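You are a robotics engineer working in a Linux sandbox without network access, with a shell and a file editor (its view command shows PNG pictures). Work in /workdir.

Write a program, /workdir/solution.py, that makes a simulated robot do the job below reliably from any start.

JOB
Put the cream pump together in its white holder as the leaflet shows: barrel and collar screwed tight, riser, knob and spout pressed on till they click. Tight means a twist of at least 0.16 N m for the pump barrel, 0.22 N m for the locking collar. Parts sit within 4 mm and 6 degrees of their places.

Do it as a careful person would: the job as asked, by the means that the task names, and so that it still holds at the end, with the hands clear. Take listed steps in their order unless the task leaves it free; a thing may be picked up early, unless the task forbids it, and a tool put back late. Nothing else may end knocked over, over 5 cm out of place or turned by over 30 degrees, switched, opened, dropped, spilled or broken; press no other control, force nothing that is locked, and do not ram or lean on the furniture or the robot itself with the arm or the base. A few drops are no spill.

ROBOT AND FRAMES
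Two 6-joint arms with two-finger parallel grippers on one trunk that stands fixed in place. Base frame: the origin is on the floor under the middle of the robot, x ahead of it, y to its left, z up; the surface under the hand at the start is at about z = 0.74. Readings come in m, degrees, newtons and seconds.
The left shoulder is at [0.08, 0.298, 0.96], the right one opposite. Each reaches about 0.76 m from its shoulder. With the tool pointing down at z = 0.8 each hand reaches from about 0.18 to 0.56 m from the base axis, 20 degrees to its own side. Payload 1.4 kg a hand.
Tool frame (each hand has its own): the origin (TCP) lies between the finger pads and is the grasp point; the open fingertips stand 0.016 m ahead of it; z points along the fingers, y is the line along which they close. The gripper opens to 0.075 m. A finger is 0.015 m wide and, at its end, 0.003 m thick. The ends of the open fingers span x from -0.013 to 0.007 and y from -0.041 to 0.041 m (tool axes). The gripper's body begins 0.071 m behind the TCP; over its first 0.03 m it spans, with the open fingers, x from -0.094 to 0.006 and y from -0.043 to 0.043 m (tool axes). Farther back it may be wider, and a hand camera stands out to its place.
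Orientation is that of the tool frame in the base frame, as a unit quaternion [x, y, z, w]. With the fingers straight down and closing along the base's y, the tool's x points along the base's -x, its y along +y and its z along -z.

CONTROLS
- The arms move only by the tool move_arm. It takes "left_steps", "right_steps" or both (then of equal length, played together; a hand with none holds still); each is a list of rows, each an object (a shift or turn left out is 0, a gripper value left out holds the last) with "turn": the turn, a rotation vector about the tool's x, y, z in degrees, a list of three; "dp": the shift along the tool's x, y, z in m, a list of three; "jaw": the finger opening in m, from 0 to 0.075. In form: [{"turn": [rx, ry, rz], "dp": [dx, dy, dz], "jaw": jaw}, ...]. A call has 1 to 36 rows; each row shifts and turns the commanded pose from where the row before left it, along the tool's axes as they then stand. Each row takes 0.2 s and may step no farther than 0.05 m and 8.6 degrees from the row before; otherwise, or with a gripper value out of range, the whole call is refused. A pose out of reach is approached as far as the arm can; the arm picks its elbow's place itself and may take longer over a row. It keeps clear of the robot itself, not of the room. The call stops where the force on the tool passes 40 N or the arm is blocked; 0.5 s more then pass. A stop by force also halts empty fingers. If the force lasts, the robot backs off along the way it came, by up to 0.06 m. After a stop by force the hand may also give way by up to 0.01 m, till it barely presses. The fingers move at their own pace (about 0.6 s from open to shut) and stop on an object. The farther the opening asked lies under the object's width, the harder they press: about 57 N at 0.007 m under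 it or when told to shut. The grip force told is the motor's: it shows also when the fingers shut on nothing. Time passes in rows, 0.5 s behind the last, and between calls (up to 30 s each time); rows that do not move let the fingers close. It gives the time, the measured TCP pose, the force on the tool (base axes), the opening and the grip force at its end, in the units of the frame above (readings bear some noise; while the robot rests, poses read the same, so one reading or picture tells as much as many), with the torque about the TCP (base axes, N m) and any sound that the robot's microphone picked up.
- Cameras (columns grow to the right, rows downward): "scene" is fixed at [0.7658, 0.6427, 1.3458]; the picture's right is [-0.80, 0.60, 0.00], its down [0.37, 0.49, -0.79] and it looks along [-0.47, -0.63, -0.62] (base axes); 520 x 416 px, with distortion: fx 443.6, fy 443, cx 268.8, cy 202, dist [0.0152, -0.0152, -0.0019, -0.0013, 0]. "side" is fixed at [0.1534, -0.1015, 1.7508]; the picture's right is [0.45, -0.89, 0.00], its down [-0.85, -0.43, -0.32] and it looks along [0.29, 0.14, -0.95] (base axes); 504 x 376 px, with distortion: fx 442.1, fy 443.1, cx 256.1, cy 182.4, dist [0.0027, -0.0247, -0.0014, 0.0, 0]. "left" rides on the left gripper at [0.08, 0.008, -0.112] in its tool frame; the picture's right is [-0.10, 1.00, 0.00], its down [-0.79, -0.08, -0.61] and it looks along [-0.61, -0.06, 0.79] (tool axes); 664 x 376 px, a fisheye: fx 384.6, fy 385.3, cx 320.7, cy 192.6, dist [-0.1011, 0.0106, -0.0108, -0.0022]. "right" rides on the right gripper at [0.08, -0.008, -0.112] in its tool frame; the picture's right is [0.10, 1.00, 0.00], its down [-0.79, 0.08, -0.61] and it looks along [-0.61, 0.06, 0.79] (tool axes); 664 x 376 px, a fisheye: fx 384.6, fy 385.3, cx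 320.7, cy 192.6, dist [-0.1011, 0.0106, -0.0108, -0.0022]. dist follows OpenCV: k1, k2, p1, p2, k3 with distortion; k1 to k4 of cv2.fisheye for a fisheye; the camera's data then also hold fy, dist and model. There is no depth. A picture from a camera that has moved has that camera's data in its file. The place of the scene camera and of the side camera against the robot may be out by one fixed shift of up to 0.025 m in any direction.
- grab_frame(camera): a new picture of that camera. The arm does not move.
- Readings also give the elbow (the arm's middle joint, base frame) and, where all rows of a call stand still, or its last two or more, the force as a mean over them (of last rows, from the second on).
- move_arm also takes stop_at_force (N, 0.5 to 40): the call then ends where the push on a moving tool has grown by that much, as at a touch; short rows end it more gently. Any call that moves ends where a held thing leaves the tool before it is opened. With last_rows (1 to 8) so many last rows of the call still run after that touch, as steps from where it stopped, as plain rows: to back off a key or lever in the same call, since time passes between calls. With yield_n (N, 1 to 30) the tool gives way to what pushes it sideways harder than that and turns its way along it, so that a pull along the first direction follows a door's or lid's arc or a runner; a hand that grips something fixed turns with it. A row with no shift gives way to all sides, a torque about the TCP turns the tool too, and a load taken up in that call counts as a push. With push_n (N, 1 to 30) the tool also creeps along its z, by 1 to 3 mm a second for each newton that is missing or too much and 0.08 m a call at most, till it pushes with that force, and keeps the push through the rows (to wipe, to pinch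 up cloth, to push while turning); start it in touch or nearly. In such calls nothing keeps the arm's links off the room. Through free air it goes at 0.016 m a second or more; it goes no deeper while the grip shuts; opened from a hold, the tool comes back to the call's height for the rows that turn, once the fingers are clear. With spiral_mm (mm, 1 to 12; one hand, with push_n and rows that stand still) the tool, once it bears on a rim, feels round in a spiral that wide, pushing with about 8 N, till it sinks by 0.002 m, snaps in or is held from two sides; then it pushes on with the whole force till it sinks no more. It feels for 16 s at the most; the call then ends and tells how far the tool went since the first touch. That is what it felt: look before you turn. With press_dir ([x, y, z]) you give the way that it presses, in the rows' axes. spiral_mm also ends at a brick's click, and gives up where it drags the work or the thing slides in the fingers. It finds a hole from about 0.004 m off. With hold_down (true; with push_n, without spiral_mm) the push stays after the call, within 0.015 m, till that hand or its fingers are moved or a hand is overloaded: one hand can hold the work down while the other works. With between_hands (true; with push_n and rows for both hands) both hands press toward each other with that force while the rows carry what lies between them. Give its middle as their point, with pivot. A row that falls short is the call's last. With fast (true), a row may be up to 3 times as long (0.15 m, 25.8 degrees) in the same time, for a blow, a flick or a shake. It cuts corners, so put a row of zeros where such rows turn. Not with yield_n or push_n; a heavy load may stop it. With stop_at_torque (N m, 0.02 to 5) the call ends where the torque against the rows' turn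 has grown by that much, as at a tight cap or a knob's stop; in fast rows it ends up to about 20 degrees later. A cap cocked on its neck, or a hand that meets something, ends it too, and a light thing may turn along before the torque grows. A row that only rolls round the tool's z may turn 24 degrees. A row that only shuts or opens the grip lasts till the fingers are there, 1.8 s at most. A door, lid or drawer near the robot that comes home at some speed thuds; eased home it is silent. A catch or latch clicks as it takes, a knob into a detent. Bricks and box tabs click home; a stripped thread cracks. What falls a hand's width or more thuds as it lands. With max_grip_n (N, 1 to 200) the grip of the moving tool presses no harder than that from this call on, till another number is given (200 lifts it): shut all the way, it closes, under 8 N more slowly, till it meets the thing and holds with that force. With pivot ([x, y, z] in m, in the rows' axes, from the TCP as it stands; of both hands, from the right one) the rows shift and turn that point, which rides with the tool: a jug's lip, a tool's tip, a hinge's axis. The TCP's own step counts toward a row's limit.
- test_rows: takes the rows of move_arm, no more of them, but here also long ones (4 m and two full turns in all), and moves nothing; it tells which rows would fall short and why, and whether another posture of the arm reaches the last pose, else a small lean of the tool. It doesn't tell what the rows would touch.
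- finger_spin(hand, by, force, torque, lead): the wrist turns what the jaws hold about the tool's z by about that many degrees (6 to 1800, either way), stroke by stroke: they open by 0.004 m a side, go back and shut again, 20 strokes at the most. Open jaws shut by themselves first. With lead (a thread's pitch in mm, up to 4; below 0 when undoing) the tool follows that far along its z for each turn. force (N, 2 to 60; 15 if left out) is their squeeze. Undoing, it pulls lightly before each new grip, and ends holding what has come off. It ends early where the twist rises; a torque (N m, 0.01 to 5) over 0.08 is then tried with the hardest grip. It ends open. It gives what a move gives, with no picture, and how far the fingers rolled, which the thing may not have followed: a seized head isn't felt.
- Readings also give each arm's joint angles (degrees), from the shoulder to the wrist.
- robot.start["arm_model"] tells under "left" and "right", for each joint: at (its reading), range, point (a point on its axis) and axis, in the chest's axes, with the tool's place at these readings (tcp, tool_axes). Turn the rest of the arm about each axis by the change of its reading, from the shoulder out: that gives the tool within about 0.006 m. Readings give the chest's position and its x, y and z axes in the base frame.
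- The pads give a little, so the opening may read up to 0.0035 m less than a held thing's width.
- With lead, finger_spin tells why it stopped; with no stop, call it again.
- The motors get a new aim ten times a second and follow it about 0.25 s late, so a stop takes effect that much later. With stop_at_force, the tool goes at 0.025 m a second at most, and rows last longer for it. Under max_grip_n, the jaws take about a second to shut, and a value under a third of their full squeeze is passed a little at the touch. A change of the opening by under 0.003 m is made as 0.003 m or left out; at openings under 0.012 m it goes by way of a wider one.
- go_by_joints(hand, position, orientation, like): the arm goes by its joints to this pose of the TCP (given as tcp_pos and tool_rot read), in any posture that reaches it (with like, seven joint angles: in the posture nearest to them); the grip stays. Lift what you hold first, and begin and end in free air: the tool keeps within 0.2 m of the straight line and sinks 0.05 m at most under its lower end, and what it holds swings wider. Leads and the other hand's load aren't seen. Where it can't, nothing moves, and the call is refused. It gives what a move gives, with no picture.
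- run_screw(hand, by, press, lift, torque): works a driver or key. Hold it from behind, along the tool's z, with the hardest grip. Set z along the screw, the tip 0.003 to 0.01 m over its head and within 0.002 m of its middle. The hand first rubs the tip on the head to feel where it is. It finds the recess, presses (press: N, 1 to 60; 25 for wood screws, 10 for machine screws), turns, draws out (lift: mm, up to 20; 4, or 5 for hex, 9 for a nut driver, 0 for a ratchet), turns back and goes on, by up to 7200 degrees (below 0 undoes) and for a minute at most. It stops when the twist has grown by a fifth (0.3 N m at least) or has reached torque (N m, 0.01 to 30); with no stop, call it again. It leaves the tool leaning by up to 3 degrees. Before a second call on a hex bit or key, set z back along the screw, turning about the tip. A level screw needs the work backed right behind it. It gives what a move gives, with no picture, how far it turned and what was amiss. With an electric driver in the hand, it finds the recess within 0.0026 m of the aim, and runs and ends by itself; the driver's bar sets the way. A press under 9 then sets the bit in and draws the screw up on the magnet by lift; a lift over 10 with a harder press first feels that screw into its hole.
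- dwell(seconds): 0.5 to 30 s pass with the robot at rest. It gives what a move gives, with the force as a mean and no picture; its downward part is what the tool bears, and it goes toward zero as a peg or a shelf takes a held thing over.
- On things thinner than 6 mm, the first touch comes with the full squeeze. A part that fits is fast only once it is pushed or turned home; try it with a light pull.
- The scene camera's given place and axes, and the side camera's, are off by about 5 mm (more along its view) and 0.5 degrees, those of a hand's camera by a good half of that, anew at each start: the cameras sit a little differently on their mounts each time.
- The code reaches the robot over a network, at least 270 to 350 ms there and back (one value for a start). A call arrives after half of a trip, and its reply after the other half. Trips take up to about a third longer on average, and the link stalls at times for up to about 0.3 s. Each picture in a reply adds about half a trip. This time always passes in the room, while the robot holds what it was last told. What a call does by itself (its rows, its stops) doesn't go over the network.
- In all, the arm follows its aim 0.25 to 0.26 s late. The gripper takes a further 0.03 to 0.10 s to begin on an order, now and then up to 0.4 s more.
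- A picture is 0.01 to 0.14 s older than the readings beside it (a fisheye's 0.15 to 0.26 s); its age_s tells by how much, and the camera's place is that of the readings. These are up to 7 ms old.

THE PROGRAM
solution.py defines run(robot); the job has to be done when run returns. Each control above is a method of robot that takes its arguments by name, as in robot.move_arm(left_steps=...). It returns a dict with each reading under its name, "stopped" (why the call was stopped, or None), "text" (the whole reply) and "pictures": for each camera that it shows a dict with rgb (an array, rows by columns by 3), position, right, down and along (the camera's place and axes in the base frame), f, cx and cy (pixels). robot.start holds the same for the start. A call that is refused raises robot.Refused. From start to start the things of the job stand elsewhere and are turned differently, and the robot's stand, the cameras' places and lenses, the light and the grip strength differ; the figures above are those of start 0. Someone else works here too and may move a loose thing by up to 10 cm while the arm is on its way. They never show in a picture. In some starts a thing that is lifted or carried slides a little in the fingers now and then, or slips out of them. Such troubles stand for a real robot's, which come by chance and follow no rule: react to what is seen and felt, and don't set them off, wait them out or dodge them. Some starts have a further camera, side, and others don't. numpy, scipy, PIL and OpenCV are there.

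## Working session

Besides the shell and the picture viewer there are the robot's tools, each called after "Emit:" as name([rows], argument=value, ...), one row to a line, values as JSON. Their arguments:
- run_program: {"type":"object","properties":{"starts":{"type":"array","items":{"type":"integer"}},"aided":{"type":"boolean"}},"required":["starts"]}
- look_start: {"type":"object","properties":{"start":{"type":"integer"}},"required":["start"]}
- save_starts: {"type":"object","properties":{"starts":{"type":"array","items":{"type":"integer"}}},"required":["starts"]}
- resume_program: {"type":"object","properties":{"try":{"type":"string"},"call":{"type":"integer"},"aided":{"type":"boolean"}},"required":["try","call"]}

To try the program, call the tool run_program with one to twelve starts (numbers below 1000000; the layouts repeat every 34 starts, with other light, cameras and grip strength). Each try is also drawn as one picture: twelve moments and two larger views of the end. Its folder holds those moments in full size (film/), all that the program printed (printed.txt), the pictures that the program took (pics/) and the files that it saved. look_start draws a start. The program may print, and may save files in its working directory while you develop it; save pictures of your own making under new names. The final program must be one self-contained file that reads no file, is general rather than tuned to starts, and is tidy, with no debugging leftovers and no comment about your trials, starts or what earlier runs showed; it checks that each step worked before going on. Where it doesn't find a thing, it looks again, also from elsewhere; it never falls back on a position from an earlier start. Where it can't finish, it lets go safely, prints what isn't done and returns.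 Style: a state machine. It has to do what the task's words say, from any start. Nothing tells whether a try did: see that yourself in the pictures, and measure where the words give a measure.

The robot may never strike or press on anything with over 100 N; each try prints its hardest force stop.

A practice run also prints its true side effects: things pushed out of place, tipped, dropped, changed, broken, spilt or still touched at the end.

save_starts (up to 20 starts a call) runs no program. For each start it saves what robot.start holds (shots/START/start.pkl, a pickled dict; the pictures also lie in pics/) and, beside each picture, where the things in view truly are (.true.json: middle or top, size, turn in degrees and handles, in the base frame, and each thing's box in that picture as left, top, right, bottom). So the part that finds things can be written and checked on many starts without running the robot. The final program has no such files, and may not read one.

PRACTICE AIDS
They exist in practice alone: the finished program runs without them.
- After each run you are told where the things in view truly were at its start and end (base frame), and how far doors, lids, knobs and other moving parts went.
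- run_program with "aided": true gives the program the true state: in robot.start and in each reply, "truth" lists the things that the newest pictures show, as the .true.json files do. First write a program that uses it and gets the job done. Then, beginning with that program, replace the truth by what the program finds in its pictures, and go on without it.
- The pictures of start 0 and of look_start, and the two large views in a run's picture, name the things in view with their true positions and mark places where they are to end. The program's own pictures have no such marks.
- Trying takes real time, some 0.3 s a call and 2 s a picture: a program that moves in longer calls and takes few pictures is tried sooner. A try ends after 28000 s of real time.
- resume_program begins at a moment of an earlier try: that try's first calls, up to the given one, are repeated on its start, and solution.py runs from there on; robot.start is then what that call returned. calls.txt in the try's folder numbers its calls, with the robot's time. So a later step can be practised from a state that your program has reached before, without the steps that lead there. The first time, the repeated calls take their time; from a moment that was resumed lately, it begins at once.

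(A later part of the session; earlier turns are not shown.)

```bash
cd /workdir && cat src/25_fit.py src/30_belief.py src/35_hand.py src/38_terrain.py
```

```text
@dataclass
class Fit:
    relative: np.ndarray        # the shape's pose in the camera's frame
    information: np.ndarray
    support: float              # how much of the outline lies on edges
    expected: float             # how much of it is in view

    @property
    def share(self):
        return self.support / self.expected


def seen_outline(picture, shape, relative, screens):
    """The outline less what is out of the picture or behind the screens (shape, pose)."""
    outline = shape.outline(inverse(relative)[:3, 3])
    points = carry(relative, outline.points + 0.3 * MM * outline.normals)
    keep = picture.shows(picture.project(points))
    for screen, place in screens:
        centre = carry(place, screen.centre)
        near = keep & (length(np.cross(unit(points), centre)) < screen.radius)
        if near.any():
            hidden = screen.thickness(inverse(place)[:3, 3], points[near] @ place[:3, :3], 0, 1)
            keep[near] = hidden < 0.02 * MM
    return outline[keep]


DRAWS = np.random.default_rng(0).normal(size=(150, 6)) * np.r_[0, np.full(149, 1.2)][:, None]


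def fit_outline(picture, shape, relative, prior, screens):
    """The pose near `relative` at which the shape lies best on the picture's edges."""
    stiffness, twist = np.linalg.inv(prior), np.zeros(6)
    for stage in range(3):
        here = relative @ from_twist(twist)
        outline = seen_outline(picture, shape, here, screens)
        if len(outline) < 8:
            return None
        trace = Trace(picture, shape, outline, here)
        doubt = np.sqrt(((trace.jacobian @ prior) * trace.jacobian).sum(1))
        reach = np.clip(3 * np.percentile(doubt, 80) / 4 ** stage, 3, 45)
        trace.search(reach)
        steps = DRAWS[:int(reach * 5) - 14] @ np.linalg.cholesky(prior).T / 4 ** stage
        for blur in np.geomspace(max(1.2, reach / 7), 0.7, 6 if len(steps) > 1 else 3):
            information, pull = trace.pull(steps, blur)
            steps = np.linalg.solve(information + stiffness, (pull - stiffness @ twist)[..., None])[..., 0]
        support = trace.support(steps)
        best = np.argmax(support - 0.2 * (((twist + steps) @ stiffness) * (twist + steps)).sum(1))
        twist = to_twist(from_twist(twist) @ from_twist(steps[best]))
        if reach == 3:
            break
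    return Fit(relative @ from_twist(twist), information[best], support[best], trace.weights.sum())
# ---------------------------------------------------------------------------------------------
# What the robot believes: a tree of uncertain frames under one Kalman filter.
# ---------------------------------------------------------------------------------------------

def spread(turn, shift):
    """Standard deviations of a twist, from degrees and millimetres (one value or three each)."""
    return np.r_[np.broadcast_to(turn, 3) * DEG, np.broadcast_to(shift, 3) * MM]


def seen(origin, target):
    return inverse(origin.pose()) @ target.pose()


class Belief:
    def __init__(self):
        self.covariance = np.zeros((0, 0))
        self.members = []

    def enrol(self, member, deviations):
        size = len(self.covariance)
        self.covariance = np.pad(self.covariance, (0, len(deviations)))
        self.covariance[size:, size:] = np.diag(np.square(deviations))
        self.members.append(member)
        return slice(size, size + len(deviations))

    def rewrite(self, part, rows, noise):
        """Makes a part of the state a linear function of the old state, plus noise."""
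        change = np.eye(len(self.covariance))
        change[part] = rows
        self.covariance = change @ self.covariance @ change.T
        self.covariance[part, part] += noise

    def rows(self, part):
        return np.eye(len(self.covariance))[part]

    @staticmethod
    def between(origin, target):
        """The pose of one frame in another, and how it depends on the state."""
        relative = seen(origin, target)
        return relative, target.jacobian() - adjoint(inverse(relative)) @ origin.jacobian()

    def observe(self, origin, target, best, information, slack):
        """Takes in a fit. `best` is the likeliest relative pose given belief and picture, and
        `slack` the covariance of what the picture may be wrong by as a whole."""
        relative, rows = self.between(origin, target)
        cross = self.covariance @ rows.T
        prior = rows @ cross + 1e-12 * np.eye(6)
        miss = to_twist(inverse(relative) @ best)
        aim = relative @ from_twist(prior @ np.linalg.solve(prior + slack, miss))
        for _ in range(2):
            step = cross @ np.linalg.solve(prior, to_twist(inverse(seen(origin, target)) @ aim))
            for member in self.members:
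                member.nudge(step[member.part])
        gain = np.linalg.solve(np.eye(6) + information @ (prior + slack), information)
        shrink = cross @ gain @ cross.T
        self.covariance -= (shrink + shrink.T) / 2


class Frame:
    def __init__(self, belief, parent, local, deviations):
        self.belief, self.parent, self.local = belief, parent, local
        self.part = belief.enrol(self, deviations)

    def pose(self):
        return self.parent.pose() @ self.local if self.parent else self.local

    def jacobian(self):
        rows = self.belief.rows(self.part)
        return rows + adjoint(inverse(self.local)) @ self.parent.jacobian() if self.parent else rows

    def nudge(self, step):
        self.local = self.local @ from_twist(step)

    def reset(self, parent, local):
        """Puts the frame somewhere new and forgets what was known of it."""
        self.parent, self.local = parent, local
        self.belief.rewrite(self.part, 0, 0)

    def attach(self, parent):
        """Hands the frame over to another parent where it stands."""
        local, rows = (self.belief.between(parent, self) if parent
                       else (self.pose(), self.jacobian()))
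        self.parent, self.local = parent, local
        self.belief.rewrite(self.part, rows, 0)

    def turn_axes(self, turn):
        self.local = self.local @ turn
        self.belief.rewrite(self.part, adjoint(inverse(turn)) @ self.belief.rows(self.part), 0)

    def loosen(self, deviations, pivot):
        """Allows for an unseen move, told in the axes of `pivot`, a pose in the base frame."""
        rates = adjoint(inverse(self.pose()) @ pivot) * deviations
        self.belief.covariance[self.part, self.part] += rates @ rates.T


class Thing(Frame):
    def __init__(self, belief, name, shape):
        super().__init__(belief, None, np.eye(4), np.zeros(6))
        self.name, self.shape, self.known = name, shape, False

    def centre(self):
        return carry(self.pose(), self.shape.centre)

    def doubt(self, turn, shift):
        """Allows for a move about the thing's centre (degrees and millimetres, base axes)."""
        self.loosen(spread(turn, shift), shifted(*self.centre()))


# The arm: swing about the upright, shoulder, elbow, wrist pitch, wrist yaw and roll.
SHOULDER_OUT, UPPER_ARM, FOREARM, WRIST = 0.02, 0.264, np.hypot(0.06, 0.245), 0.0741
AXES = (2, 1, 1, 1, 0, 2)
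ELBOW_BEND = np.arctan2(0.06, 0.245)
TOOL = np.array([0.044, 0, 0.1663])
LOWEST = np.array([-148, -88, 14, -88, -88, -118]) * DEG
HIGHEST = np.array([148, 118, 175, 88, 88, 118]) * DEG


class Kinematics:
    def __init__(self, side):
        self.base = np.array([0.06, 0.3 * side, 0.96])

    def links(self, joints):
        """A frame on the axis of each joint, turned with it, and last the tool's."""
        shifts = [self.base, EX * SHOULDER_OUT, EZ * UPPER_ARM, (-0.06, 0, 0.245), EZ * WRIST, 0]
        frames = [np.eye(4)]
        for axis, shift, angle in zip(AXES, shifts, np.moveaxis(joints, -1, 0)):
            step, i, j = np.tile(np.eye(4), angle.shape + (1, 1)), (axis + 1) % 3, (axis + 2) % 3
            step[..., i, i] = step[..., j, j] = np.cos(angle)
            step[..., j, i], step[..., i, j], step[..., :3, 3] = np.sin(angle), -np.sin(angle), shift
            frames.append(frames[-1] @ step)
        return frames[1:] + [frames[-1] @ pose(shift=TOOL)]

    def forward(self, joints):
        return self.links(joints)[-1]

    def rates(self, joints):
        """The tool's twist for a turn of each joint."""
        *frames, tool = self.links(joints)
        frames = inverse(tool) @ np.array(frames)
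        axes = frames[range(6), :3, AXES]
        return np.c_[axes, np.cross(frames[:, :3, 3], axes)].T

    def solve(self, tools):
        """Joint angles for one tool pose or an array of them; NaN where it is too far."""
        turn = tools[..., :3, :3]
        x, y, z = np.moveaxis(tools[..., :3, 3] - turn @ TOOL - self.base, -1, 0)
        swung = np.arctan2(y, x)
        cos, sin = np.cos(swung)[..., None], np.sin(swung)[..., None]
        outward = cos * turn[..., 0, :] + sin * turn[..., 1, :]
        sideways = cos * turn[..., 1, :] - sin * turn[..., 0, :]
        pitch = np.arctan2(outward[..., 2], turn[..., 2, 2]) % (2 * np.pi)
        out = np.hypot(x, y) - SHOULDER_OUT - WRIST * np.sin(pitch)
        up = z - WRIST * np.cos(pitch)
        bend = (out ** 2 + up ** 2 - UPPER_ARM ** 2 - FOREARM ** 2) / (2 * UPPER_ARM * FOREARM)
        bend = np.arccos(np.where(abs(bend) < 1, bend, np.nan))
        shoulder = np.arctan2(out, up) - np.arctan2(FOREARM * np.sin(bend),
                                                    UPPER_ARM + FOREARM * np.cos(bend))
        elbow = bend + ELBOW_BEND
        return np.stack([swung, shoulder, elbow, pitch - shoulder - elbow,
                         -np.arcsin(np.clip(sideways[..., 2], -1, 1)),
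                         np.arctan2(sideways[..., 0], sideways[..., 1])], -1)


def camera_pose(data):
    axes = np.array([data["right"], data["down"], data["along"]], float).T
    return pose(Rotation.from_matrix(axes).as_matrix(), data["position"])


class Hand:
    """The true tool frame. Each joint is off its reading by a constant, by its sag under the
    weight beyond it, and by some play that changes as the arm moves."""
    OFFSETS = np.array([1, 1.5, 1.5, 2.5, 1.5, 3.5]) * DEG
    SAG, SAG_SPREAD = np.array([1.5, 5, 6, 3]) * DEG, np.array([2, 3, 5, 4]) * DEG
    PLAY = np.array([0.2, 0.2, 0.3, 0.4, 0.4, 0.4]) * DEG

    def __init__(self, belief, name, start):
        self.belief, self.name, self.side = belief, name, 1 if name == "left" else -1
        self.kinematics = Kinematics(self.side)
        model = start["arm_model"][name]
        tool = pose(Rotation.from_matrix(np.array(model["tool_axes"]).T).as_matrix(),
                    np.add(model["tcp"], start["chest position"]))
        self.mount = inverse(tool) @ camera_pose(start["pictures"][name])
        self.errors = np.r_[np.zeros(6), self.SAG, np.zeros(6)]
        self.part = belief.enrol(self, np.r_[self.OFFSETS, self.SAG_SPREAD, self.PLAY])
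        self.play = slice(self.part.stop - 6, self.part.stop)
        self.reading, self.joints = tool, self.kinematics.solve(tool)
        self.gap = start[name + "_finger_gap"]
        self.camera = Frame(belief, self, self.mount.copy(), spread(0.2, (1.8, 1.8, 3.8)))

    def influence(self, joints):
        """How the errors act on the joints in this posture."""
        _, shoulder, elbow, wrist, yaw, _, tool = self.kinematics.links(joints)
        masses = [(carry(tool, (-0.04, 0, -0.11)), 1.0), (0.4 * elbow[:3, 3] + 0.6 * wrist[:3, 3], 1.0),
                  (0.5 * shoulder[:3, 3] + 0.5 * elbow[:3, 3], 1.4)]
        hinges = (shoulder, 1, 3), (elbow, 1, 2), (wrist, 1, 1), (yaw, 0, 1)
        loads = [np.cross(EZ, sum(mass * (point - frame[:3, 3]) for point, mass in masses[:count]))
                 @ frame[:3, axis] for frame, axis, count in hinges]
        return np.c_[np.eye(6), np.eye(6)[:, 1:5] * (np.array(loads) - (0.7, 0.38, 0, 0)), np.eye(6)]

    def posture(self):
        """The true joint angles."""
        return self.joints + self.influence(self.joints) @ self.errors

    def reading_at(self, posture):
        """What the tool's pose will read in this true posture."""
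        joints = posture
        for _ in range(2):
            joints = posture - self.influence(joints) @ self.errors
        return self.kinematics.forward(joints)

    def leeway(self, postures):
        """How far the joint nearest to its limit is from it."""
        joints = postures - self.errors[:6]
        return np.nan_to_num(np.minimum(joints - LOWEST, HIGHEST - joints), nan=-1).min(-1)

    def pose(self):
        return self.kinematics.forward(self.posture())

    def jacobian(self):
        return (self.kinematics.rates(self.posture()) @ self.influence(self.joints)
                @ self.belief.rows(self.part))

    def nudge(self, step):
        self.errors = self.errors + step

    def arrive(self, reading, gap):
        """Takes a new reading. The farther the arm went, the less is known of its play."""
        joints = self.kinematics.solve(reading)
        moved = np.maximum(abs(joints - self.joints) - 0.1 * DEG, 0)
        kept = np.exp(-(moved / (15 * DEG)) ** 1.5 - (moved.max() / (40 * DEG)) ** 1.5)
        self.reading, self.joints, self.gap = reading, joints, gap
        self.errors[-6:] *= kept
        self.belief.rewrite(self.play, kept[:, None] * self.belief.rows(self.play),
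                            np.diag((1 - kept ** 2) * self.PLAY ** 2))

    def pieces(self, posture=None, gap=None):
        """The shapes of hand and arm with their poses, in one posture or in several."""
        links = self.kinematics.links(self.posture() if posture is None else posture)
        half = (self.gap if gap is None else gap) / 2
        return [(CAMERA, links[-1]), (PALM, links[-1]),
                *((shape, links[-1] @ shifted(y=side * half)) for side, shape in FINGERS.items()),
                *((shape, links[index]) for index, shape in LINKS.items())]


class Terrain:
    """The height of all that stands in the way, on a grid, widened by several margins."""
    CORNER, SIZE = np.array([0.0, -0.75]), np.array([900, 1500])
    MARGINS = (1, 2, 4, 7, 12, 20, 32)

    def __init__(self, pieces):
        heights = np.full(self.SIZE, TABLE, np.float32)
        for shape, place in pieces:
            self.stamp(heights, shape, place)
        kernels = [cv2.getStructuringElement(kind, (3, 3)) for kind in (cv2.MORPH_RECT, cv2.MORPH_CROSS)]
        levels = []
        for margin in range(1, self.MARGINS[-1] + 1):
            heights = cv2.dilate(heights, kernels[margin % 2])
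            if margin in self.MARGINS:
                levels.append(heights)
        self.levels = cv2.merge(levels).reshape(-1, len(levels))

    def cells(self, points):
        return np.clip(np.rint((points[..., :2] - self.CORNER) / MM).astype(int), 0, self.SIZE - 1)

    def stamp(self, heights, shape, place):
        cells = self.cells(carry(place, shape.skin))
        low, high = np.maximum(cells.min(0) - 2, 0), np.minimum(cells.max(0) + 3, self.SIZE)
        coarse = 1 if shape.step < 5 * MM else 3
        grid = np.moveaxis(np.mgrid[low[0]:high[0]:coarse, low[1]:high[1]:coarse], 0, -1)
        sky = place[:3, 3] + 1000 * EZ
        floor = np.pad(grid.reshape(-1, 2) * MM + self.CORNER, ((0, 0), (0, 1)))
        eye, rays = carry(inverse(place), sky), (floor - sky) @ place[:3, :3] / sky[2]
        depth = np.full(len(rays), np.inf)
        for solid in shape.solids:
            enter, leave = solid.crossing(eye, rays)
            depth = np.where(enter < leave, np.minimum(depth, enter), depth)
        for cut in shape.cuts if shape is HOLDER else ():
            enter, leave = cut.crossing(eye, rays)
            depth = np.where(enter < leave, np.maximum(depth, leave), depth)
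        tops = (sky[2] - depth).reshape(grid.shape[:2]).repeat(coarse, 0).repeat(coarse, 1)
        patch = heights[low[0]:high[0], low[1]:high[1]]
        np.maximum(patch, tops[:patch.shape[0], :patch.shape[1]], out=patch)

    def floors(self, points):
        """For each margin, the highest top within it of each point."""
        cells = self.cells(points)
        return self.levels.take(cells[..., 0] * self.SIZE[1] + cells[..., 1], 0)

    def clearance(self, points):
        room = points[..., 2:].astype(np.float32) - self.floors(points)
        return np.minimum(room, np.float32(MM) * np.array(self.MARGINS, np.float32)).max(-1)

    def room(self, hand, postures, gap, load=None):
        """For each posture, the least clearance of the arm beyond what its parts need. `load` is
        a shape with its pose in the hand."""
        pieces = hand.pieces(postures, gap)
        tools = pieces[0][1]
        clouds = [(shape.skin, places) for shape, places in pieces]
        clouds += [(FINGERTIPS[side], tools @ shifted(y=side * gap / 2)) for side in FINGERTIPS]
        least = np.full(len(postures), np.inf)
        for points, places in clouds:
            alive = least > -2 * MM
            need = 0.05 * length(carry_all(places[:1], points)[0] - carry(tools[0], 0.01 * EZ))
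            need = np.minimum(np.maximum(need - 0.025 * gap, 0), 12 * MM)
            spare = self.clearance(carry_all(places[alive], points)) - need
            least[alive] = np.minimum(least[alive], spare.min(1))
        if load:
            points = carry_all(tools @ load[1], load[0].skin)
            least = np.minimum(least, self.clearance(points).min(1))
        return least
```

```bash
cd /workdir && cat src/40_world.py src/50_arm.py src/55_grasp.py
```

```text
SHAPES = {"holder": HOLDER, "left board": BOARD, "right board": BOARD, "leaflet": LEAFLET,
          "body": BODY, "first ball": BALL, "second ball": BALL, "barrel": BARREL, "riser": RISER,
          "spring": SPRING, "plunger": PLUNGER, "cover": COVER, "collar": COLLAR, "knob": KNOB,
          "spout": SPOUT}
RESTS = {"left board": LEFT_RESTS, "right board": RIGHT_RESTS}


class World:
    def __init__(self, start):
        self.belief = Belief()
        self.hands = {name: Hand(self.belief, name, start) for name in ("left", "right")}
        self.things = {name: Thing(self.belief, name, shape) for name, shape in SHAPES.items()}

    def known(self):
        return [thing for thing in self.things.values() if thing.known]

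    def pieces(self, but=()):
        """The shapes of the known things with their poses."""
        things = [thing for thing in self.known() if thing not in but]
        return ([(thing.shape, thing.pose()) for thing in things]
                + [(RESTS[thing.name], thing.pose()) for thing in things if thing.name in RESTS])

    def other(self, hand):
        return self.hands["right" if hand.name == "left" else "left"]

    def terrain(self, but=(), arm=None):
        """What is in the way: the things, the surroundings and perhaps one hand with its arm."""
        return Terrain([(SURROUNDINGS, np.eye(4)), *self.pieces(but), *(arm.pieces() if arm else ())])

    def screens(self, hand, but=()):
        """All that may hide something from a hand's camera, in that camera's frame."""
        back = inverse(hand.camera.pose())
        pieces = self.pieces(but) + hand.pieces()[1:4] + self.other(hand).pieces()
        return [(shape, back @ place) for shape, place in pieces]

    def match(self, hand, picture, thing, enough=0.4):
        """Fits one thing to the picture and, where it fits, learns from that."""
        relative, rows = self.belief.between(hand.camera, thing)
        toward = inverse(relative)[:3, 3] - thing.shape.centre
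        slack = np.diag(spread(0.2, 0.1) ** 2)
        slack[3:, 3:] += np.outer(toward, toward) * (0.2 * MM / thing.shape.radius) ** 2
        prior = rows @ self.belief.covariance @ rows.T + slack
        fit = fit_outline(picture, thing.shape, relative, prior, self.screens(hand, [thing]))
        if fit and fit.share > enough:
            self.belief.observe(hand.camera, thing, fit.relative, fit.information, slack)
        return fit

    def match_fingers(self, hand, picture):
        """Learns from the fingers in the picture how the camera sits on the hand."""
        jaws = Shape("dark", finger(-1, picture.gap / MM) + finger(1, picture.gap / MM))
        relative, rows = self.belief.between(hand.camera, hand)
        slack = np.diag(spread(0.1, 0.15) ** 2)
        prior = rows @ self.belief.covariance @ rows.T + slack
        fit = fit_outline(picture, jaws, relative, prior, [(PALM, relative)])
        if fit.share > 0.4:
            self.belief.observe(hand.camera, hand, fit.relative, fit.information, slack)
        return fit


# ---------------------------------------------------------------------------------------------
# Moving an arm.
# ---------------------------------------------------------------------------------------------

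class Setback(Exception):
    """Something did not go as planned, and the step has to be tried anew."""


OPEN, SHUT = 0.075, 0.0


def joint_line(start, end, step=5 * DEG):
    count = 1 + int(abs(end - start).max() / step)
    return np.linspace(start, end, count + 1)[1:]


class Arm:
    def __init__(self, robot, world, hand):
        self.robot, self.world, self.hand, self.name = robot, world, hand, hand.name
        self.command, self.reply, self.load = hand.reading, robot.start, None
        self.parking = np.array([10 * hand.side, -12, 108, 66, 0, 0]) * DEG

    def call(self, control, **arguments):
        reply = self.reply = getattr(self.robot, control)(**arguments)
        for name, hand in self.world.hands.items():
            turn = Rotation.from_quat(reply[name + "_tool_rot"]).as_matrix()
            hand.arrive(pose(turn, reply[name + "_tcp_pos"]), reply[name + "_finger_gap"])
        if reply["stopped"]:
            self.command = self.hand.reading
        return reply

    def play(self, commands, step=0.04, jaw=None, **options):
        """Sends the command through these poses. Tells why it was stopped, if it was."""
        rows = []
        for goal in commands:
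            whole = to_twist(inverse(self.command) @ goal)
            count = 1 + int(max(length(whole[:3]) / (8 * DEG), length(whole[3:]) / step))
            for remaining in range(count, 0, -1):
                twist = to_twist(inverse(self.command) @ goal) / remaining
                self.command = self.command @ from_twist(twist)
                rows.append({"turn": (twist[:3] / DEG).tolist(), "dp": twist[3:].tolist()})
        if jaw is not None:
            rows[0]["jaw"] = float(np.clip(jaw, SHUT, OPEN))
        for first in range(0, len(rows), 36):
            options[self.name + "_steps"] = rows[first:first + 36]
            if self.call("move_arm", **options)["stopped"]:
                break
        return self.reply["stopped"]

    def lag(self):
        """Where the command stands, seen from the tool."""
        return inverse(self.hand.reading) @ self.command

    def posture_for(self, tool):
        posture = self.hand.kinematics.solve(tool)
        if self.hand.leeway(posture) < -1 * DEG:
            raise Setback(f"out of the {self.name} arm's reach")
        return posture

    def glide(self, *tools, **options):
        """Moves through these true poses in straight lines."""
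        lag = self.lag()
        return self.play([self.hand.reading_at(self.posture_for(tool)) @ lag for tool in tools], **options)

    def settle(self, tool, within=0.4 * MM, point=(0, 0, 0)):
        """Glides to a pose, and makes up for friction till this point of the tool is there."""
        for _ in range(4):
            miss = inverse(self.hand.pose()) @ tool
            if length(carry(miss, point) - point) < within and length(to_twist(miss)[:3]) < 0.7 * DEG:
                break
            if self.glide(tool, step=0.015):
                raise Setback(f"the {self.name} arm was stopped")

    def jaws(self, gap, **options):
        self.play([self.command], jaw=gap, **options)
        return self.hand.gap

    def way_up(self, posture):
        """Postures above this one, 20 mm apart, with the tool leaning out where it has to."""
        kinematics, way = self.hand.kinematics, [posture]
        leans = [turned((np.sin(posture[0]), -np.cos(posture[0]), 0), lean * DEG) for lean in range(25)]
        while len(way) < 13:
            tool = shifted(z=0.02) @ kinematics.forward(way[-1])
            postures = kinematics.solve(np.array([about(tool[:3, 3], lean) @ tool for lean in leans]))
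            fine = self.hand.leeway(postures) > min(3 * DEG, self.hand.leeway(way[-1]))
            if not fine.any() or tool[2, 3] > 1.08:
                break
            way.append(postures[fine.argmax()])
        return np.array(way)

    def route(self, goal, gap):
        """Postures that lead to the goal up, across and down again; None if all are blocked."""
        terrain = self.world.terrain([self.load], self.world.other(self.hand))
        load = self.load and (self.load.shape, self.load.local)
        up, down = self.way_up(self.hand.posture()), self.way_up(goal)
        rooms = [terrain.room(self.hand, way, gap, load) for way in (up, down)]
        usable = [np.minimum.accumulate(room) >= min(room[0], 0) - 2 * MM for room in rooms]
        pairs = sorted(itertools.product(*map(np.flatnonzero, usable)), key=sum)
        for need in (12 * MM, 5 * MM, 0):
            for rise, fall in pairs:
                if min(rooms[0][rise], rooms[1][fall]) >= need:
                    across = joint_line(up[rise], down[fall], 2 * DEG)
                    if terrain.room(self.hand, across, gap, load).min() >= need:
                        return [*up[1:rise + 1], *joint_line(up[rise], down[fall]), *down[:fall][::-1]]
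        return None

    def travel(self, goal, jaw=None):
        """Goes to a posture through free air, after the other arm has made way if it must."""
        gap = self.hand.gap if jaw is None else max(jaw, self.hand.gap)
        route = self.route(goal, gap)
        if route is None and not self.partner.parked():
            self.partner.park()
            route = self.route(goal, gap)
        if route is None:
            raise Setback(f"no free way for the {self.name} arm")
        if jaw is not None and self.world.terrain().room(self.hand, self.hand.posture()[None], gap) < 2 * MM:
            self.follow(route[:3])
            route = route[3:] or route[-1:]
        self.follow(route, jaw=jaw)

    def follow(self, postures, **options):
        if self.play([self.hand.reading_at(posture) for posture in postures], **options):
            raise Setback(f"the {self.name} arm was stopped")

    def parked(self):
        return abs(self.hand.posture() - self.parking).max() < 5 * DEG

    def park(self):
        route = None if self.parked() else self.route(self.parking, self.hand.gap)
        if route:
            self.follow(route)

    def picture(self):
        data = self.robot.grab_frame(camera=self.name)["pictures"][self.name]
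        self.hand.arrive(camera_pose(data) @ inverse(self.hand.mount), self.hand.gap)
        return Picture(data, self.hand.joints, self.hand.gap)


# ---------------------------------------------------------------------------------------------
# Choosing grasps and viewpoints.
# ---------------------------------------------------------------------------------------------

@dataclass(frozen=True)
class Grip:
    """A place to hold a part by (millimetres): round about its z, or flat across its y."""
    point: tuple
    width: float
    cost: float = 0
    round: bool = True


GRIPS = {
    BODY: (Grip((RISER_X, 0, 33), 31.8, 0.3), Grip((8, 0, 16), 36, round=False)),
    BALL: (Grip((0, 0, 7), 14),),
    BARREL: (Grip((0, 0, 70), 41.2), Grip((0, 0, 50), 41.2, 0.1)),
    RISER: (Grip((0, 0, 94), 22), Grip((0, 0, 65), 22, 0.1)),
    SPRING: (Grip((0, 0, 45), 24), Grip((0, 0, 32), 24, 0.3)),
    PLUNGER: (Grip((0, 0, 53), 13.9), Grip((0, 0, 40), 13.9, 0.3)),
    COVER: (Grip((3, 0, 8), 56.2, round=False), Grip((-25, 0, 8), 56.2, 0.5, False),
            Grip((30, 0, 8), 56.2, 0.5, False)),
    COLLAR: (Grip((0, 0, 12), 49.5),),
    KNOB: (Grip((0, 0, 18.5), 35.5),),
    SPOUT: (Grip((0, 0, 17), 24.4),),
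}
SYMMETRIC = BALL, BARREL, RISER, SPRING, PLUNGER, COLLAR, KNOB
FINGERTIP = 16 * MM


@dataclass
class Grasp:
    tool: np.ndarray        # in the part's axes
    point: np.ndarray
    width: float
    cost: float
    family: int             # shared by grasps that differ only by a turn about the part's z


@lru_cache
def grasps_of(shape):
    grasps, down = [], turned(EY, np.pi)
    depths = {11: 0, 7.5: 0.2, 4.5: 0.6} if shape is not BALL else {4.5: 0, 2.5: 0.5}
    kinds = itertools.product(GRIPS[shape], depths, range(-170, 181, 10))
    for family, (grip, depth, pitch) in enumerate(kinds):
        point = np.array(grip.point) * MM
        lean = down @ turned(EY, pitch * DEG) @ shifted(z=depth * MM - FINGERTIP)
        grasps += [Grasp(shifted(*point) @ turned(EZ, azimuth * DEG) @ lean, point, grip.width * MM,
                         grip.cost + depths[depth], family)
                   for azimuth in range(0, 360, 15 if grip.round else 180)]
    return grasps


def rate_grasps(hand, grasps, place, terrain, opening, lift):
    """The cost of each grasp on a part at this pose, where the hand comes and goes from above."""
    tools = place @ np.array([grasp.tool for grasp in grasps])
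    postures = hand.kinematics.solve(tools)
    leeway = np.minimum(hand.leeway(postures), hand.leeway(hand.kinematics.solve(shifted(z=lift) @ tools)))
    tilt, slope = np.arccos(np.clip(-tools[:, 2, 2], -1, 1)), abs(tools[:, 2, 1])
    fine = (leeway > 3 * DEG) & (tilt < 85 * DEG) & (slope < 0.4)
    room, widths = np.full(len(grasps), -1.0), np.array([grasp.width for grasp in grasps])
    for width in np.unique(widths[fine]):
        group = fine & (widths == width)
        room[group] = terrain.room(hand, postures[group], min(width + opening, OPEN))
    cost = ((tilt / (55 * DEG)) ** 2 + 8 * slope ** 2 + 2 * np.exp(-leeway / (10 * DEG))
            + 1.5 * np.exp(-np.maximum(room, 0) / (2 * MM)))
    return np.where(room > 0, cost, np.inf)


def pair_grasps(shape, pick, put):
    """The cheapest grasp for both ends, as (cost, grasp at the pick, grasp at the put)."""
    grasps = grasps_of(shape)
    pick = pick + [grasp.cost for grasp in grasps]
    partner = np.arange(len(grasps))
    if shape in SYMMETRIC:
        families = np.array([grasp.family for grasp in grasps])
        order = np.lexsort((put, families))
        partner = order[np.searchsorted(families[order], families)]
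    best = np.argmin(pick + put[partner])
    return pick[best] + put[partner[best]], grasps[best], grasps[partner[best]]


@lru_cache
def camera_rosette():
    """Camera poses one unit away from the origin, which they have in the picture's upper half."""
    forward = pose(np.c_[-EY, -EZ, EX])
    return np.array([turned(EZ, azimuth * DEG) @ turned(EY, elevation * DEG) @ shifted(x=-1) @ forward
                     @ turned(EZ, spin * DEG) @ turned(EX, -14 * DEG)
                     for azimuth in range(0, 360, 15) for elevation in (12, 22, 35, 50, 65, 85)
                     for spin in range(-180, 180, 30)])


def viewpoints(world, hand, points, preference, count=1):
    """Postures from which a hand's camera sees these points, the best first. `preference` gives
    the cost of looking along each of several directions."""
    centre, rosette = points.mean(0), camera_rosette()
    cameras = np.concatenate([rosette] * 4)
    distances = np.repeat([0.17, 0.2, 0.25, 0.32], len(rosette))
    views = -cameras[:, :3, 3]
    cameras[:, :3, 3] = centre - views * distances[:, None]
    postures = hand.kinematics.solve(cameras @ inverse(hand.camera.local))
    leeway = hand.leeway(postures)
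    cost = (preference(views) + distances / 0.1 + np.exp(-leeway / (8 * DEG))
            + 0.15 * abs(postures - hand.posture()).max(1))
    order = np.argsort(np.where(leeway > 4 * DEG, cost, np.inf))[:(leeway > 4 * DEG).sum()]
    terrain = world.terrain(arm=world.other(hand))
    order = order[terrain.room(hand, postures[order], hand.gap) > 8 * MM]
    screens, chosen = world.other(hand).pieces(), {}
    for index in order:
        eye = cameras[index, :3, 3]
        key = tuple(eye.round(4))
        if key not in chosen:
            hidden = sum(shape.thickness(carry(inverse(place), eye), (points - eye) @ place[:3, :3], 0, 1)
                         for shape, place in screens) > 0
            chosen[key] = cost[index] + 3 * hidden.mean(), index
        if len(chosen) >= 40:
            break
    return [postures[index] for _, index in sorted(chosen.values())[:count]]
```

```bash
cd /workdir && cat src/70_cell.py dev/hooks.py dev/xbase.py dev/x1.py dev/lib.py dev/view.py
```

```text
# ---------------------------------------------------------------------------------------------
# Skills: looking, picking up and putting down.
# ---------------------------------------------------------------------------------------------

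# Postures of the left arm (degrees) from which its camera sees its half of the table.
SURVEY = np.array([[-40, 5, 110, 80, -10, -45], [-20, 40, 65, 65, 20, -90], [-5, 5, 120, 45, 40, -100],
                   [25, 35, 80, 60, 35, -95], [5, 35, 65, 80, -20, 95], [-30, 35, 80, 65, -40, 95],
                   [-10, -15, 135, 50, -40, 90], [-40, -25, 150, 25, -35, 95]]) * DEG


@dataclass
class Carry:
    """A way to bring a part somewhere: the arm, its grasp, and the part's pose at the end."""
    cost: float
    arm: Arm
    grasp: Grasp
    goal: np.ndarray


class Cell:
    def __init__(self, robot):
        self.world = World(robot.start)
        self.things = self.world.things
        self.arms = [Arm(robot, self.world, hand) for hand in self.world.hands.values()]
        self.arms[0].partner, self.arms[1].partner = self.arms[::-1]

    def look(self, arm, *things):
        """Takes a picture and fits the fixed things to it, and then these."""
        picture = arm.picture()
        for name in ("holder", "left board", "right board"):
            anchor = self.things[name]
            if anchor.known and anchor not in things and length(seen(arm.hand.camera, anchor)[:3, 3]) < 0.35:
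                self.world.match(arm.hand, picture, anchor, 0.5)
        return [self.world.match(arm.hand, picture, thing) for thing in things]

    def straighten(self, thing):
        """Turns the axes of a round thing about its own z so that x is level."""
        place = thing.pose()
        if thing.shape is BALL:
            thing.turn_axes(about(BALL.centre, pose(place[:3, :3].T)))
        elif thing.shape in SYMMETRIC:
            thing.turn_axes(turned(EZ, np.arctan2(-place[2, 0], place[2, 1])))

    def plan_carry(self, thing, goal, lift=0.03):
        self.straighten(thing)
        grasps = grasps_of(thing.shape)
        here = self.world.terrain()
        there = Terrain([(SURROUNDINGS, np.eye(4)), (thing.shape, goal), *self.world.pieces([thing])])
        options = []
        for arm in self.arms:
            pick = rate_grasps(arm.hand, grasps, thing.pose(), here, 0.012, 0.03)
            put = rate_grasps(arm.hand, grasps, goal, there, 0.008, lift)
            cost, first, last = pair_grasps(thing.shape, pick, put)
            options.append(Carry(cost, arm, first, goal @ last.tool @ inverse(first.tool)))
        return min(options, key=lambda option: option.cost)

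    def pick(self, arm, thing, grasp):
        hand = arm.hand
        arm.travel(arm.posture_for(shifted(z=0.03) @ thing.pose() @ grasp.tool), grasp.width + 0.012)
        thing.doubt((1, 1, 2), (2, 2, 0.5))
        for height in (0.012, 0):
            self.look(arm, thing)
            arm.settle(shifted(z=height) @ thing.pose() @ grasp.tool, 0.7 * MM)
        self.look(arm, thing)
        arm.settle(thing.pose() @ grasp.tool, 0.7 * MM)
        gap = arm.jaws(SHUT)
        if not -0.0045 < gap - grasp.width < 0.002:
            arm.jaws(grasp.width + 0.012)
            raise Setback(f"missed the {thing.name}")
        self.take_over(arm, thing, grasp)
        arm.glide(shifted(z=0.028) @ hand.pose(), step=0.01)

    def take_over(self, arm, thing, grasp):
        """The pads have drawn the part into their middle, and parallel to them."""
        local = seen(arm.hand, thing)
        point = carry(local, grasp.point)
        across = local[:3, :3] @ grasp.tool[:3, 1]
        if next(grip.round for grip in GRIPS[thing.shape] if grip.width * MM == grasp.width):
            across = unit(EY - local[:3, 2] * local[1, 2])
        thing.reset(arm.hand, shifted(y=-point[1]) @ about(point, swing(across, EY)) @ local)
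        thing.loosen(spread((1, 2, 1.5), (1, 0.3, 1)), arm.hand.pose() @ shifted(*point * (1, 0, 1)))
        arm.load, arm.grasp = thing, grasp

    def tool_for(self, thing, place):
        """The tool pose that brings the held thing to this pose."""
        return place @ inverse(thing.local)

    def watch(self, arm, point):
        """Brings an arm's camera to look at a point from across the other camera's view."""
        theirs = unit((point - arm.partner.hand.camera.pose()[:3, 3]) * (1, 1, 0))
        points = point + 0.018 * np.vstack([np.eye(3), -np.eye(3)])

        def preference(views):
            return 2 * (unit(views * (1, 1, 0)) @ theirs) ** 2 + 4 * (views[:, 2] + 0.42) ** 2

        postures = viewpoints(self.world, arm.hand, points, preference)
        if not postures:
            raise Setback("no view of the work")
        arm.travel(postures[0])


# ---- dev hooks ----
import pickle, time, traceback
LOG=[]; CALLS=[0]
def note(*a):
    print(CALLS[0],*a); LOG.append(('note',CALLS[0],' '.join(map(str,a))))
class Spy:
    def __init__(s,robot): s._r=robot; s.start=robot.start; s.Refused=robot.Refused; s.truth=robot.start.get('truth')
    def __getattr__(s,name):
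        if name.startswith('_'): raise AttributeError(name)
        f=getattr(s._r,name)
        def g(**k):
            r=f(**k); CALLS[0]+=1
            if r.get('truth') is not None: s.truth=r['truth']
            rr={a:b for a,b in r.items() if a!='pictures'}
            if r.get('pictures'): rr['pictures']={c:{**p,'rgb':cv2.imencode('.png',p['rgb'])[1]} for c,p in r['pictures'].items()}
            LOG.append(('call',CALLS[0],name,k,rr))
            extra=[l for l in r['text'].splitlines() if not l.startswith(('left_','right_','chest','time_s','left joints','right joints'))]
            if name!='grab_frame' and (extra or r.get('stopped')): note('  >',name,r.get('stopped'),' | '.join(extra)[:300])
            return r
        return g
_match=World.match
def match_logged(self,hand,picture,thing,*a,**k):
    before=seen(hand.camera,thing); fit=_match(self,hand,picture,thing,*a,**k)
    if fit: LOG.append(('fit',CALLS[0],hand.name,thing.name,before,fit.relative,fit.share,fit.expected,hand.camera.pose(),hand.gap,hand.pose()))
    return fit
World.match=match_logged
def save_log(): pickle.dump(LOG,open('log.pkl','wb'))
def snapshot(name,obj):
    pickle.dump(obj,open(f'snap_{name}.pkl','wb')); note('SNAP',name)
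np.set_printoptions(precision=2,suppress=True,linewidth=200)
TN={'valve body':'body','pump barrel':'barrel','riser tube':'riser','return spring':'spring','pump plunger':'plunger','cover plate':'cover','locking collar':'collar','pump knob':'knob','pump spout':'spout'}
def named(truth):
    out={}
    for t in truth:
        if t['name'] in TN: out[TN[t['name']]]=t
        elif t['name']=='valve ball': out['second ball' if 'first ball' in out else 'first ball']=t
        elif t['name']=='drying board': out['left board' if t['centre'][1]>0 else 'right board']=t
    return out
def aid(c,truth):
    for n,t in named(truth).items():
        th=c.things[n]; R=turned(EZ,t['yaw']*DEG)
        if 'board' in n: th.reset(None,shifted(*t['centre'][:2],0.748)@R); th.doubt((0.02,0.02,0.5),(0.4,0.4,0.05))
        else: th.reset(None,shifted(*t['centre'])@R@shifted(*-th.shape.centre)); th.doubt((t['tilt']+.1,t['tilt']+.1,1),(.6,.6,.6))
        th.known=True
def survey(c,robot):
    for arm in c.arms:
        h=arm.hand; c.world.match_fingers(h,Picture(robot.start['pictures'][arm.name],h.joints,h.gap))
        arm.jaws(0.014); c.world.match_fingers(h,arm.picture())
        for q in SURVEY:
            arm.follow(joint_line(h.posture(),q*(h.side,1,1,1,h.side,h.side)))
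            p=arm.picture()
            for n in ('left board','right board'): c.world.match(h,p,c.things[n])
            if c.things['holder'].known:
                for t in c.world.known():
                    if 'board' not in t.name and t.name!='leaflet': c.world.match(h,p,t)
        arm.follow(joint_line(h.posture(),arm.parking))
def state(arm,tag=''):
    r=arm.reply; n=arm.name; lag=arm.command[:3,3]-arm.hand.reading[:3,3]
    note(tag,n[0],'tcp',arm.hand.pose()[:3,3]*1e3,'lag',lag*1e3,'F',np.array(r.get(n+'_mean force',r[n+'_force'])),'T',np.array(r[n+'_wrist_torque']),'gap %.1f %.0fN'%(arm.hand.gap*1e3,r[n+'_finger_force']))
def tr(robot,*names):
    for t in robot.truth or []:
        if any(n in t['name'] for n in names): note('   truth',t['name'],t['centre'],t['yaw'],t['tilt'],t['foot_top_z'])
def rel(a,b):
    return to_twist(inverse(a)@b)/spread(1,1)
def freeze(c,name):
    R=c.arms[0].robot
    for a in c.arms: a.robot=None; a.reply={k:v for k,v in a.reply.items() if k!='pictures'}
    import io
    class P(pickle.Pickler):
        def persistent_id(s,o):
            if isinstance(o,Shape) or (isinstance(o,type) and o.__module__==Shape.__module__):
                for k,v in globals().items():
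                    if v is o: return k
            return None
    with open(f'snap_{name}.pkl','wb') as f: P(f).dump(c)
    for a in c.arms: a.robot=R
    note('SNAP',name)
def thaw(path,robot):
    class U(pickle.Unpickler):
        def persistent_load(s,k): return globals()[k]
        def find_class(s,m,n): return globals()[n] if n in globals() and not m.startswith(('numpy','builtins')) else super().find_class(m,n)
    c=U(open(path,'rb')).load()
    for a in c.arms: a.robot=robot
    return c
def run(robot):
    robot=Spy(robot)
    try: experiment(robot)
    except Exception: note(traceback.format_exc()[-900:])
    save_log()
def experiment(robot):
    c=Cell(robot); aid(c,robot.truth); T=c.things
    T['holder'].reset(None,shifted(0.483,0.001,0.747)@turned(EZ,-90*DEG)); T['holder'].doubt((.02,.02,1),(1.5,1.5,.5)); T['holder'].known=True
    T['leaflet'].reset(None,shifted(0.79,0.02,0.74)@turned(EZ,-90*DEG)); T['leaflet'].known=True
    survey(c,robot); freeze(c,'survey')
    body=T['body']; goal=T['holder'].pose()
    plan=c.plan_carry(body,goal); arm=plan.arm; note(plan.cost,arm.name,plan.grasp.tool[:3],plan.grasp.width)
    c.pick(arm,body,plan.grasp); state(arm,'picked'); b=body.local.copy()
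    c.look(arm,body); note('in hand',rel(b,body.local))
    arm.travel(arm.posture_for(c.tool_for(body,shifted(z=0.03)@goal)))
    c.watch(arm.partner,carry(goal,(0,0,0.02)))
    for z in (0.014,0.014):
        for a in c.arms:
            f=c.look(a,T['holder'],body); note(a.name,[x and round(x.share,2) for x in f],rel(T['holder'].pose(),body.pose()))
        arm.settle(c.tool_for(body,T['holder'].pose()@shifted(z=z))); state(arm,'hover')
    tr(robot,'body'); freeze(c,'hover')
    for k in range(9):
        arm.glide(shifted(z=-0.002)@arm.hand.pose()); state(arm,rel(T['holder'].pose(),body.pose()))
    for a in c.arms:
        f=c.look(a,T['holder'],body); note(a.name,[x and round(x.share,2) for x in f],rel(T['holder'].pose(),body.pose()))
    tr(robot,'body')
import glob,sys,pickle,time,os
sys.path.insert(0,'/workdir'); sys.path.insert(0,'/workdir/dev')
os.environ.setdefault('OMP_NUM_THREADS','1'); os.environ.setdefault('OPENBLAS_NUM_THREADS','1')
for _f in sorted(glob.glob('/workdir/src/*.py')): exec(compile(open(_f).read(),_f,'exec'))
from util import grid,crop
from truth import load
np.set_printoptions(precision=3,suppress=True,linewidth=170)
def start_of(s): return pickle.load(open(f'/workdir/shots/{s%34}/start.pkl','rb'))
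def arrive(W,e):
    "feed a log entry's readings to the hands; returns hand, picture"
    for n,h in W.hands.items():
        if n==e['cam']: tool=camera_pose(e['pic'])@inverse(h.mount)
        else: tool=pose(Rotation.from_quat(e['r'][n+'_tool_rot']).as_matrix(),e['r'][n+'_tcp_pos'])
        h.arrive(tool,e['r'][n+'_finger_gap'])
    h=W.hands[e['cam']]; return h,Picture(e['pic'],h.joints,h.gap)
def zoom(picture,centre,size,n=400,pieces=(),screens=None,up=None,gamma=1):
    "pinhole crop round a camera-frame point with outlines of (shape, relative) drawn"
    D=length(centre); z=centre/D; x=unit(np.cross(z,up)) if up is not None else unit(np.cross(EY,z)); R=np.c_[x,np.cross(z,x),z]; f=n*D/size
    X,Y=np.meshgrid(np.arange(n)-n/2,np.arange(n)-n/2); u=picture.project(np.stack([X/f,Y/f,np.ones_like(X)],-1)@R.T).astype(np.float32)
    im=cv2.remap(picture.rgb,u[...,0],u[...,1],cv2.INTER_CUBIC)
    if gamma!=1: im=(255*(im/255.)**gamma).astype(np.uint8)
    for sh,rel in pieces:
        o=seen_outline(picture,sh,rel,[s for s in (screens or []) if not (s[0] is sh and np.allclose(s[1],rel,atol=2e-2))])
        P=carry(rel,o.points)@R
        for p,out in zip(P[:,:2]/P[:,2:]*f+n/2,o.outer): cv2.circle(im,tuple(np.clip(p*16,-9999,99999).round().astype(int)),14,(0,255,0) if out else (255,0,255),-1,cv2.LINE_AA,4)
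    return im
TN={'valve body':'body','pump barrel':'barrel','riser tube':'riser','return spring':'spring','pump plunger':'plunger','cover plate':'cover','locking collar':'collar','pump knob':'knob','pump spout':'spout'}
def named(truth):
    out={}
    for t in truth:
        if t['name'] in TN: out[TN[t['name']]]=t
        elif t['name']=='valve ball': out['second ball' if 'first ball' in out else 'first ball']=t
        elif t['name']=='drying board': out['left board' if t['centre'][1]>0 else 'right board']=t
    return out
"view.py RUN call[,call..] [thing|-] [size]: overlays of logged fits (red=before, green/magenta=after)"
from lib import *
def loadlog(run):
    d=glob.glob(f'/workdir/runs/{run}*')[0]; return pickle.load(open(d+'/log.pkl','rb'))
def picture_at(L,n):
    e=next(e for e in L if e[0]=='call' and e[1]==n); cam,p=next(iter(e[4]['pictures'].items()))
    return Picture({**p,'rgb':cv2.imdecode(p['rgb'],1)},None,None)
def draw(L,n,focus=None,size=None,px=480,plain=False):
    p=picture_at(L,n); F=[e for e in L if e[0]=='fit' and e[1]==n]
    lab=f'{n} '+' '.join(f'{e[3][:6]}:{e[6]:.2f}' for e in F)
    if not F: return p.rgb,lab
    hand=inverse(F[0][8])@F[0][10]; scr=[(PALM,hand)]+[(FINGERS[s],hand@shifted(y=s*F[0][9]/2)) for s in (-1,1)]
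    e=next((e for e in F if e[3]==focus),F[-1]); sh=SHAPES[e[3]]
    if focus=='-':
        im=cv2.resize(p.rgb,None,fx=1.4,fy=1.4,interpolation=cv2.INTER_CUBIC)
        for e in F:
            o=seen_outline(p,SHAPES[e[3]],e[5],scr)
            for u in (p.project(carry(e[5],o.points))+.5)*1.4-.5: cv2.circle(im,tuple((u*16).astype(int)),12,(0,255,0) if e[6]>0.4 else (255,0,0),-1,cv2.LINE_AA,4)
        return im,lab
    return zoom(p,carry(e[5],sh.centre),size or sh.radius*2.3,px,[] if plain else [(SHAPES[f[3]],f[5]) for f in F],scr+[(SHAPES[f[3]],f[5]) for f in F],F[0][8][2,:3],0.7),lab
if __name__=='__main__':
    L=loadlog(sys.argv[1]); focus=sys.argv[3] if len(sys.argv)>3 else None; size=float(sys.argv[4]) if len(sys.argv)>4 else None
    R=[draw(L,int(n.rstrip('p')),focus,size,plain=n.endswith('p')) for n in sys.argv[2].split(',')]
    grid([r[0] for r in R],2 if focus=='-' else 4,'/workdir/tmp/a.png',1,[r[1] for r in R])
```

View /workdir/start0/pics/000_scene.png

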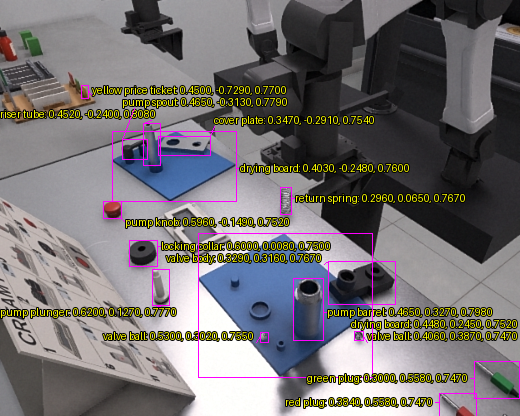

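```bash
cd /workdir && ls runs runs/008_start0 runs/008_start0/film && cat runs/008_start0/printed.txt | cut -c1-230 && cat dev/util.py truth.py
```

```text
runs:
003_start0
004_start0
004_start17
005_start0
005_start24
006_start0
007_start0
008_start0

runs/008_start0:
calls.txt
film
film.png
log.pkl
pics
printed.txt
snap_hover.pkl
snap_survey.pkl
solution.py

runs/008_start0/film:
00_0s.png
01_16s.png
02_25s.png
03_41s.png
04_55s.png
05_75s.png
06_83s.png
07_95s.png
08_106s.png
09_118s.png
10_125s.png
11_133s.png
40 SNAP survey
40 1.9426261166632917 left [[-0.91 -0.26  0.33  0.03]
 [-0.24  0.97  0.09 -0.  ]
 [-0.34  0.   -0.94  0.04]] 0.0318
54 picked l tcp [354.39 312.7  816.65] lag [ 2.   -0.59  1.7 ] F [-1.5 -0.6 -4. ] T [-0.01 -0.07 -0.03] gap 30.6 57N
55 in hand [ 0.6  -0.1   0.05 -0.02  0.06 -0.26]
58 left [np.float64(0.35), np.float64(0.56)] [ 0.79  0.18  0.6   0.92  4.77 26.36]
59 right [np.float64(0.68), np.float64(0.23)] [ 0.79  0.18  0.66  0.9   4.83 26.35]
63 hover l tcp [486.98 -30.89 802.08] lag [-2.64 -1.06 -3.63] F [-6.8  4.4  3.6] T [ 0.28 -0.06  0.06] gap 30.6 56N
64 left [np.float64(0.4), np.float64(0.55)] [ 0.17  0.72 -0.28 -4.83  1.22 12.18]
65 right [np.float64(0.71), np.float64(0.16)] [ 0.17  0.73 -0.27 -4.83  1.22 12.18]
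69 hover l tcp [486.22 -32.82 802.15] lag [-2.53 -2.13 -0.54] F [-6.5  5.3 -0.7] T [ 0.06 -0.14 -0.03] gap 30.6 57N
69    truth valve body [0.488, 0.007, 0.778] -91.0 4 [0.754, 0.802]
69 SNAP hover
70 [-0.32 -0.55  0.05  2.52 -1.5  13.42] l tcp [485.74 -33.32 801.65] lag [-2.05 -1.62 -2.05] F [-10.4   8.9  -2.4] T [-0.08 -0.09 -0.06] gap 30.6 56N
71 [-0.48 -0.58  0.02  2.53 -1.61 13.24] l tcp [485.72 -33.31 801.48] lag [-2.06 -1.61 -3.85] F [-0.3  0.5  2.5] T [ 0.09  0.04 -0.04] gap 30.6 57N
72 [-0.28 -0.48  0.31  2.66 -0.93 11.89] l tcp [486.43 -33.51 800.08] lag [-2.78 -1.4  -4.45] F [ 5.5 -4.3  5.1] T [0.39 0.06 0.07] gap 30.6 57N
73 [ 0.1  -0.51  0.54  3.52 -0.42  9.94] l tcp [486.79 -34.35 798.14] lag [-3.09 -0.59 -4.55] F [ 4.8 -3.3  4.7] T [ 0.45 -0.01  0.06] gap 30.6 57N
74 [ 0.02 -0.44  0.53  3.67 -0.38  8.52] l tcp [486.88 -34.55 796.68] lag [-3.21 -0.38 -5.06] F [-5.   4.5  6.3] T [ 0.48 -0.03  0.08] gap 30.6 58N
75 [ 0.08 -0.51  0.7   3.05 -0.01  6.75] l tcp [487.3  -33.88 794.96] lag [-3.62 -1.06 -5.36] F [ 6.6 -4.8  8.5] T [ 0.38 -0.04  0.1 ] gap 30.6 57N
76 [ 0.11 -0.51  0.54  3.95 -0.58  6.15] l tcp [486.63 -34.78 794.36] lag [-2.94 -0.15 -6.76] F [ 5.8 -3.4 10.4] T [ 0.43 -0.06  0.08] gap 30.6 57N
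77 [ 0.12 -0.49  0.45  3.95 -0.81  5.76] l tcp [486.34 -34.79 793.95] lag [-2.65 -0.14 -8.36] F [ 4.9 -3.5 10.6] T [ 0.51 -0.06  0.07] gap 30.6 57N
78 [ 0.12 -0.49  0.45  4.04 -0.71  5.36] l tcp [486.44 -34.89 793.56] lag [-2.77 -0.03 -9.96] F [-5.8  5.2 10.6] T [ 0.17 -0.17  0.03] gap 30.6 57N
79 left [np.float64(0.27), np.float64(0.33)] [ 0.06 -0.55  0.5   4.36 -1.07  5.66]
80 right [np.float64(0.71), np.float64(0.15)] [ 0.06 -0.55  0.51  4.36 -1.07  5.66]
80    truth valve body [0.489, 0.005, 0.774] -90.0 6 [0.747, 0.801]
import sys; sys.path.insert(0,'/workdir/dev'); sys.path.insert(0,'/workdir')
import numpy as np, cv2, pickle
np.set_printoptions(precision=4,suppress=True,linewidth=160)
def grid(ims,nc,out,s=1,labels=None):
    L=[]
    for i,im in enumerate(ims):
        im=np.ascontiguousarray(im if im.ndim==3 else np.dstack([im]*3))
        if s!=1: im=cv2.resize(im,None,fx=s,fy=s,interpolation=cv2.INTER_CUBIC if s>1 else cv2.INTER_AREA)
        else: im=im.copy()
        cv2.putText(im,str(labels[i] if labels is not None else i),(3,15),0,0.5,(255,0,0),1,cv2.LINE_AA); L.append(im)
    H=max(i.shape[0] for i in L); W=max(i.shape[1] for i in L)
    L=[np.pad(i,((0,H-i.shape[0]),(0,W-i.shape[1]),(0,0))) for i in L]
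    while len(L)%nc: L.append(np.zeros_like(L[0]))
    cv2.imwrite(out,np.vstack([np.hstack(L[i:i+nc]) for i in range(0,len(L),nc)])[:,:,::-1])
from base import *
def rectify(pic,C,M,w,h,res):
    "view of the plane z=0 of frame M"
    xs=(np.arange(int(w/res))+.5)*res-w/2; ys=h/2-(np.arange(int(h/res))+.5)*res
    X,Y=np.meshgrid(xs,ys); u=project(pic,app(inv(C)@M,np.c_[X.ravel(),Y.ravel(),0*X.ravel()])).astype(np.float32)
    return cv2.remap(pic['rgb'],u[:,0].reshape(X.shape),u[:,1].reshape(X.shape),cv2.INTER_CUBIC)
def crop(pic,C,P,size,n=400,up=(0,0,1)):
    "pinhole view aimed at P, `size` metres wide there; returns image and virtual camera"
    d=np.asarray(P)-C[:3,3]; D=np.linalg.norm(d); z=d/D; x=np.cross(z,up); x/=np.linalg.norm(x); R=np.c_[x,np.cross(z,x),z]; f=n*D/size
    X,Y=np.meshgrid(np.arange(n)-n/2,np.arange(n)-n/2); u=project(pic,np.c_[X.ravel()/f,Y.ravel()/f,np.ones(n*n)]@R.T@C[:3,:3]).astype(np.float32)
    return cv2.remap(pic['rgb'],u[:,0].reshape(n,n),u[:,1].reshape(n,n),cv2.INTER_CUBIC),T(R,C[:3,3]),f
import json,glob,os
PARTS=['valve body','valve ball','pump barrel','riser tube','return spring','pump plunger','cover plate','locking collar','pump knob','pump spout']
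def load(s):
    T={}
    for c in ['scene','side','left','right']:
        f=f'/workdir/shots/{s}/pics/000_{c}.true.json'
        if os.path.exists(f):
            for t in json.load(open(f))['things']:
                T[(t['name'],tuple(t['centre']))]=t
    return [T[k] for k in sorted(T)]
```

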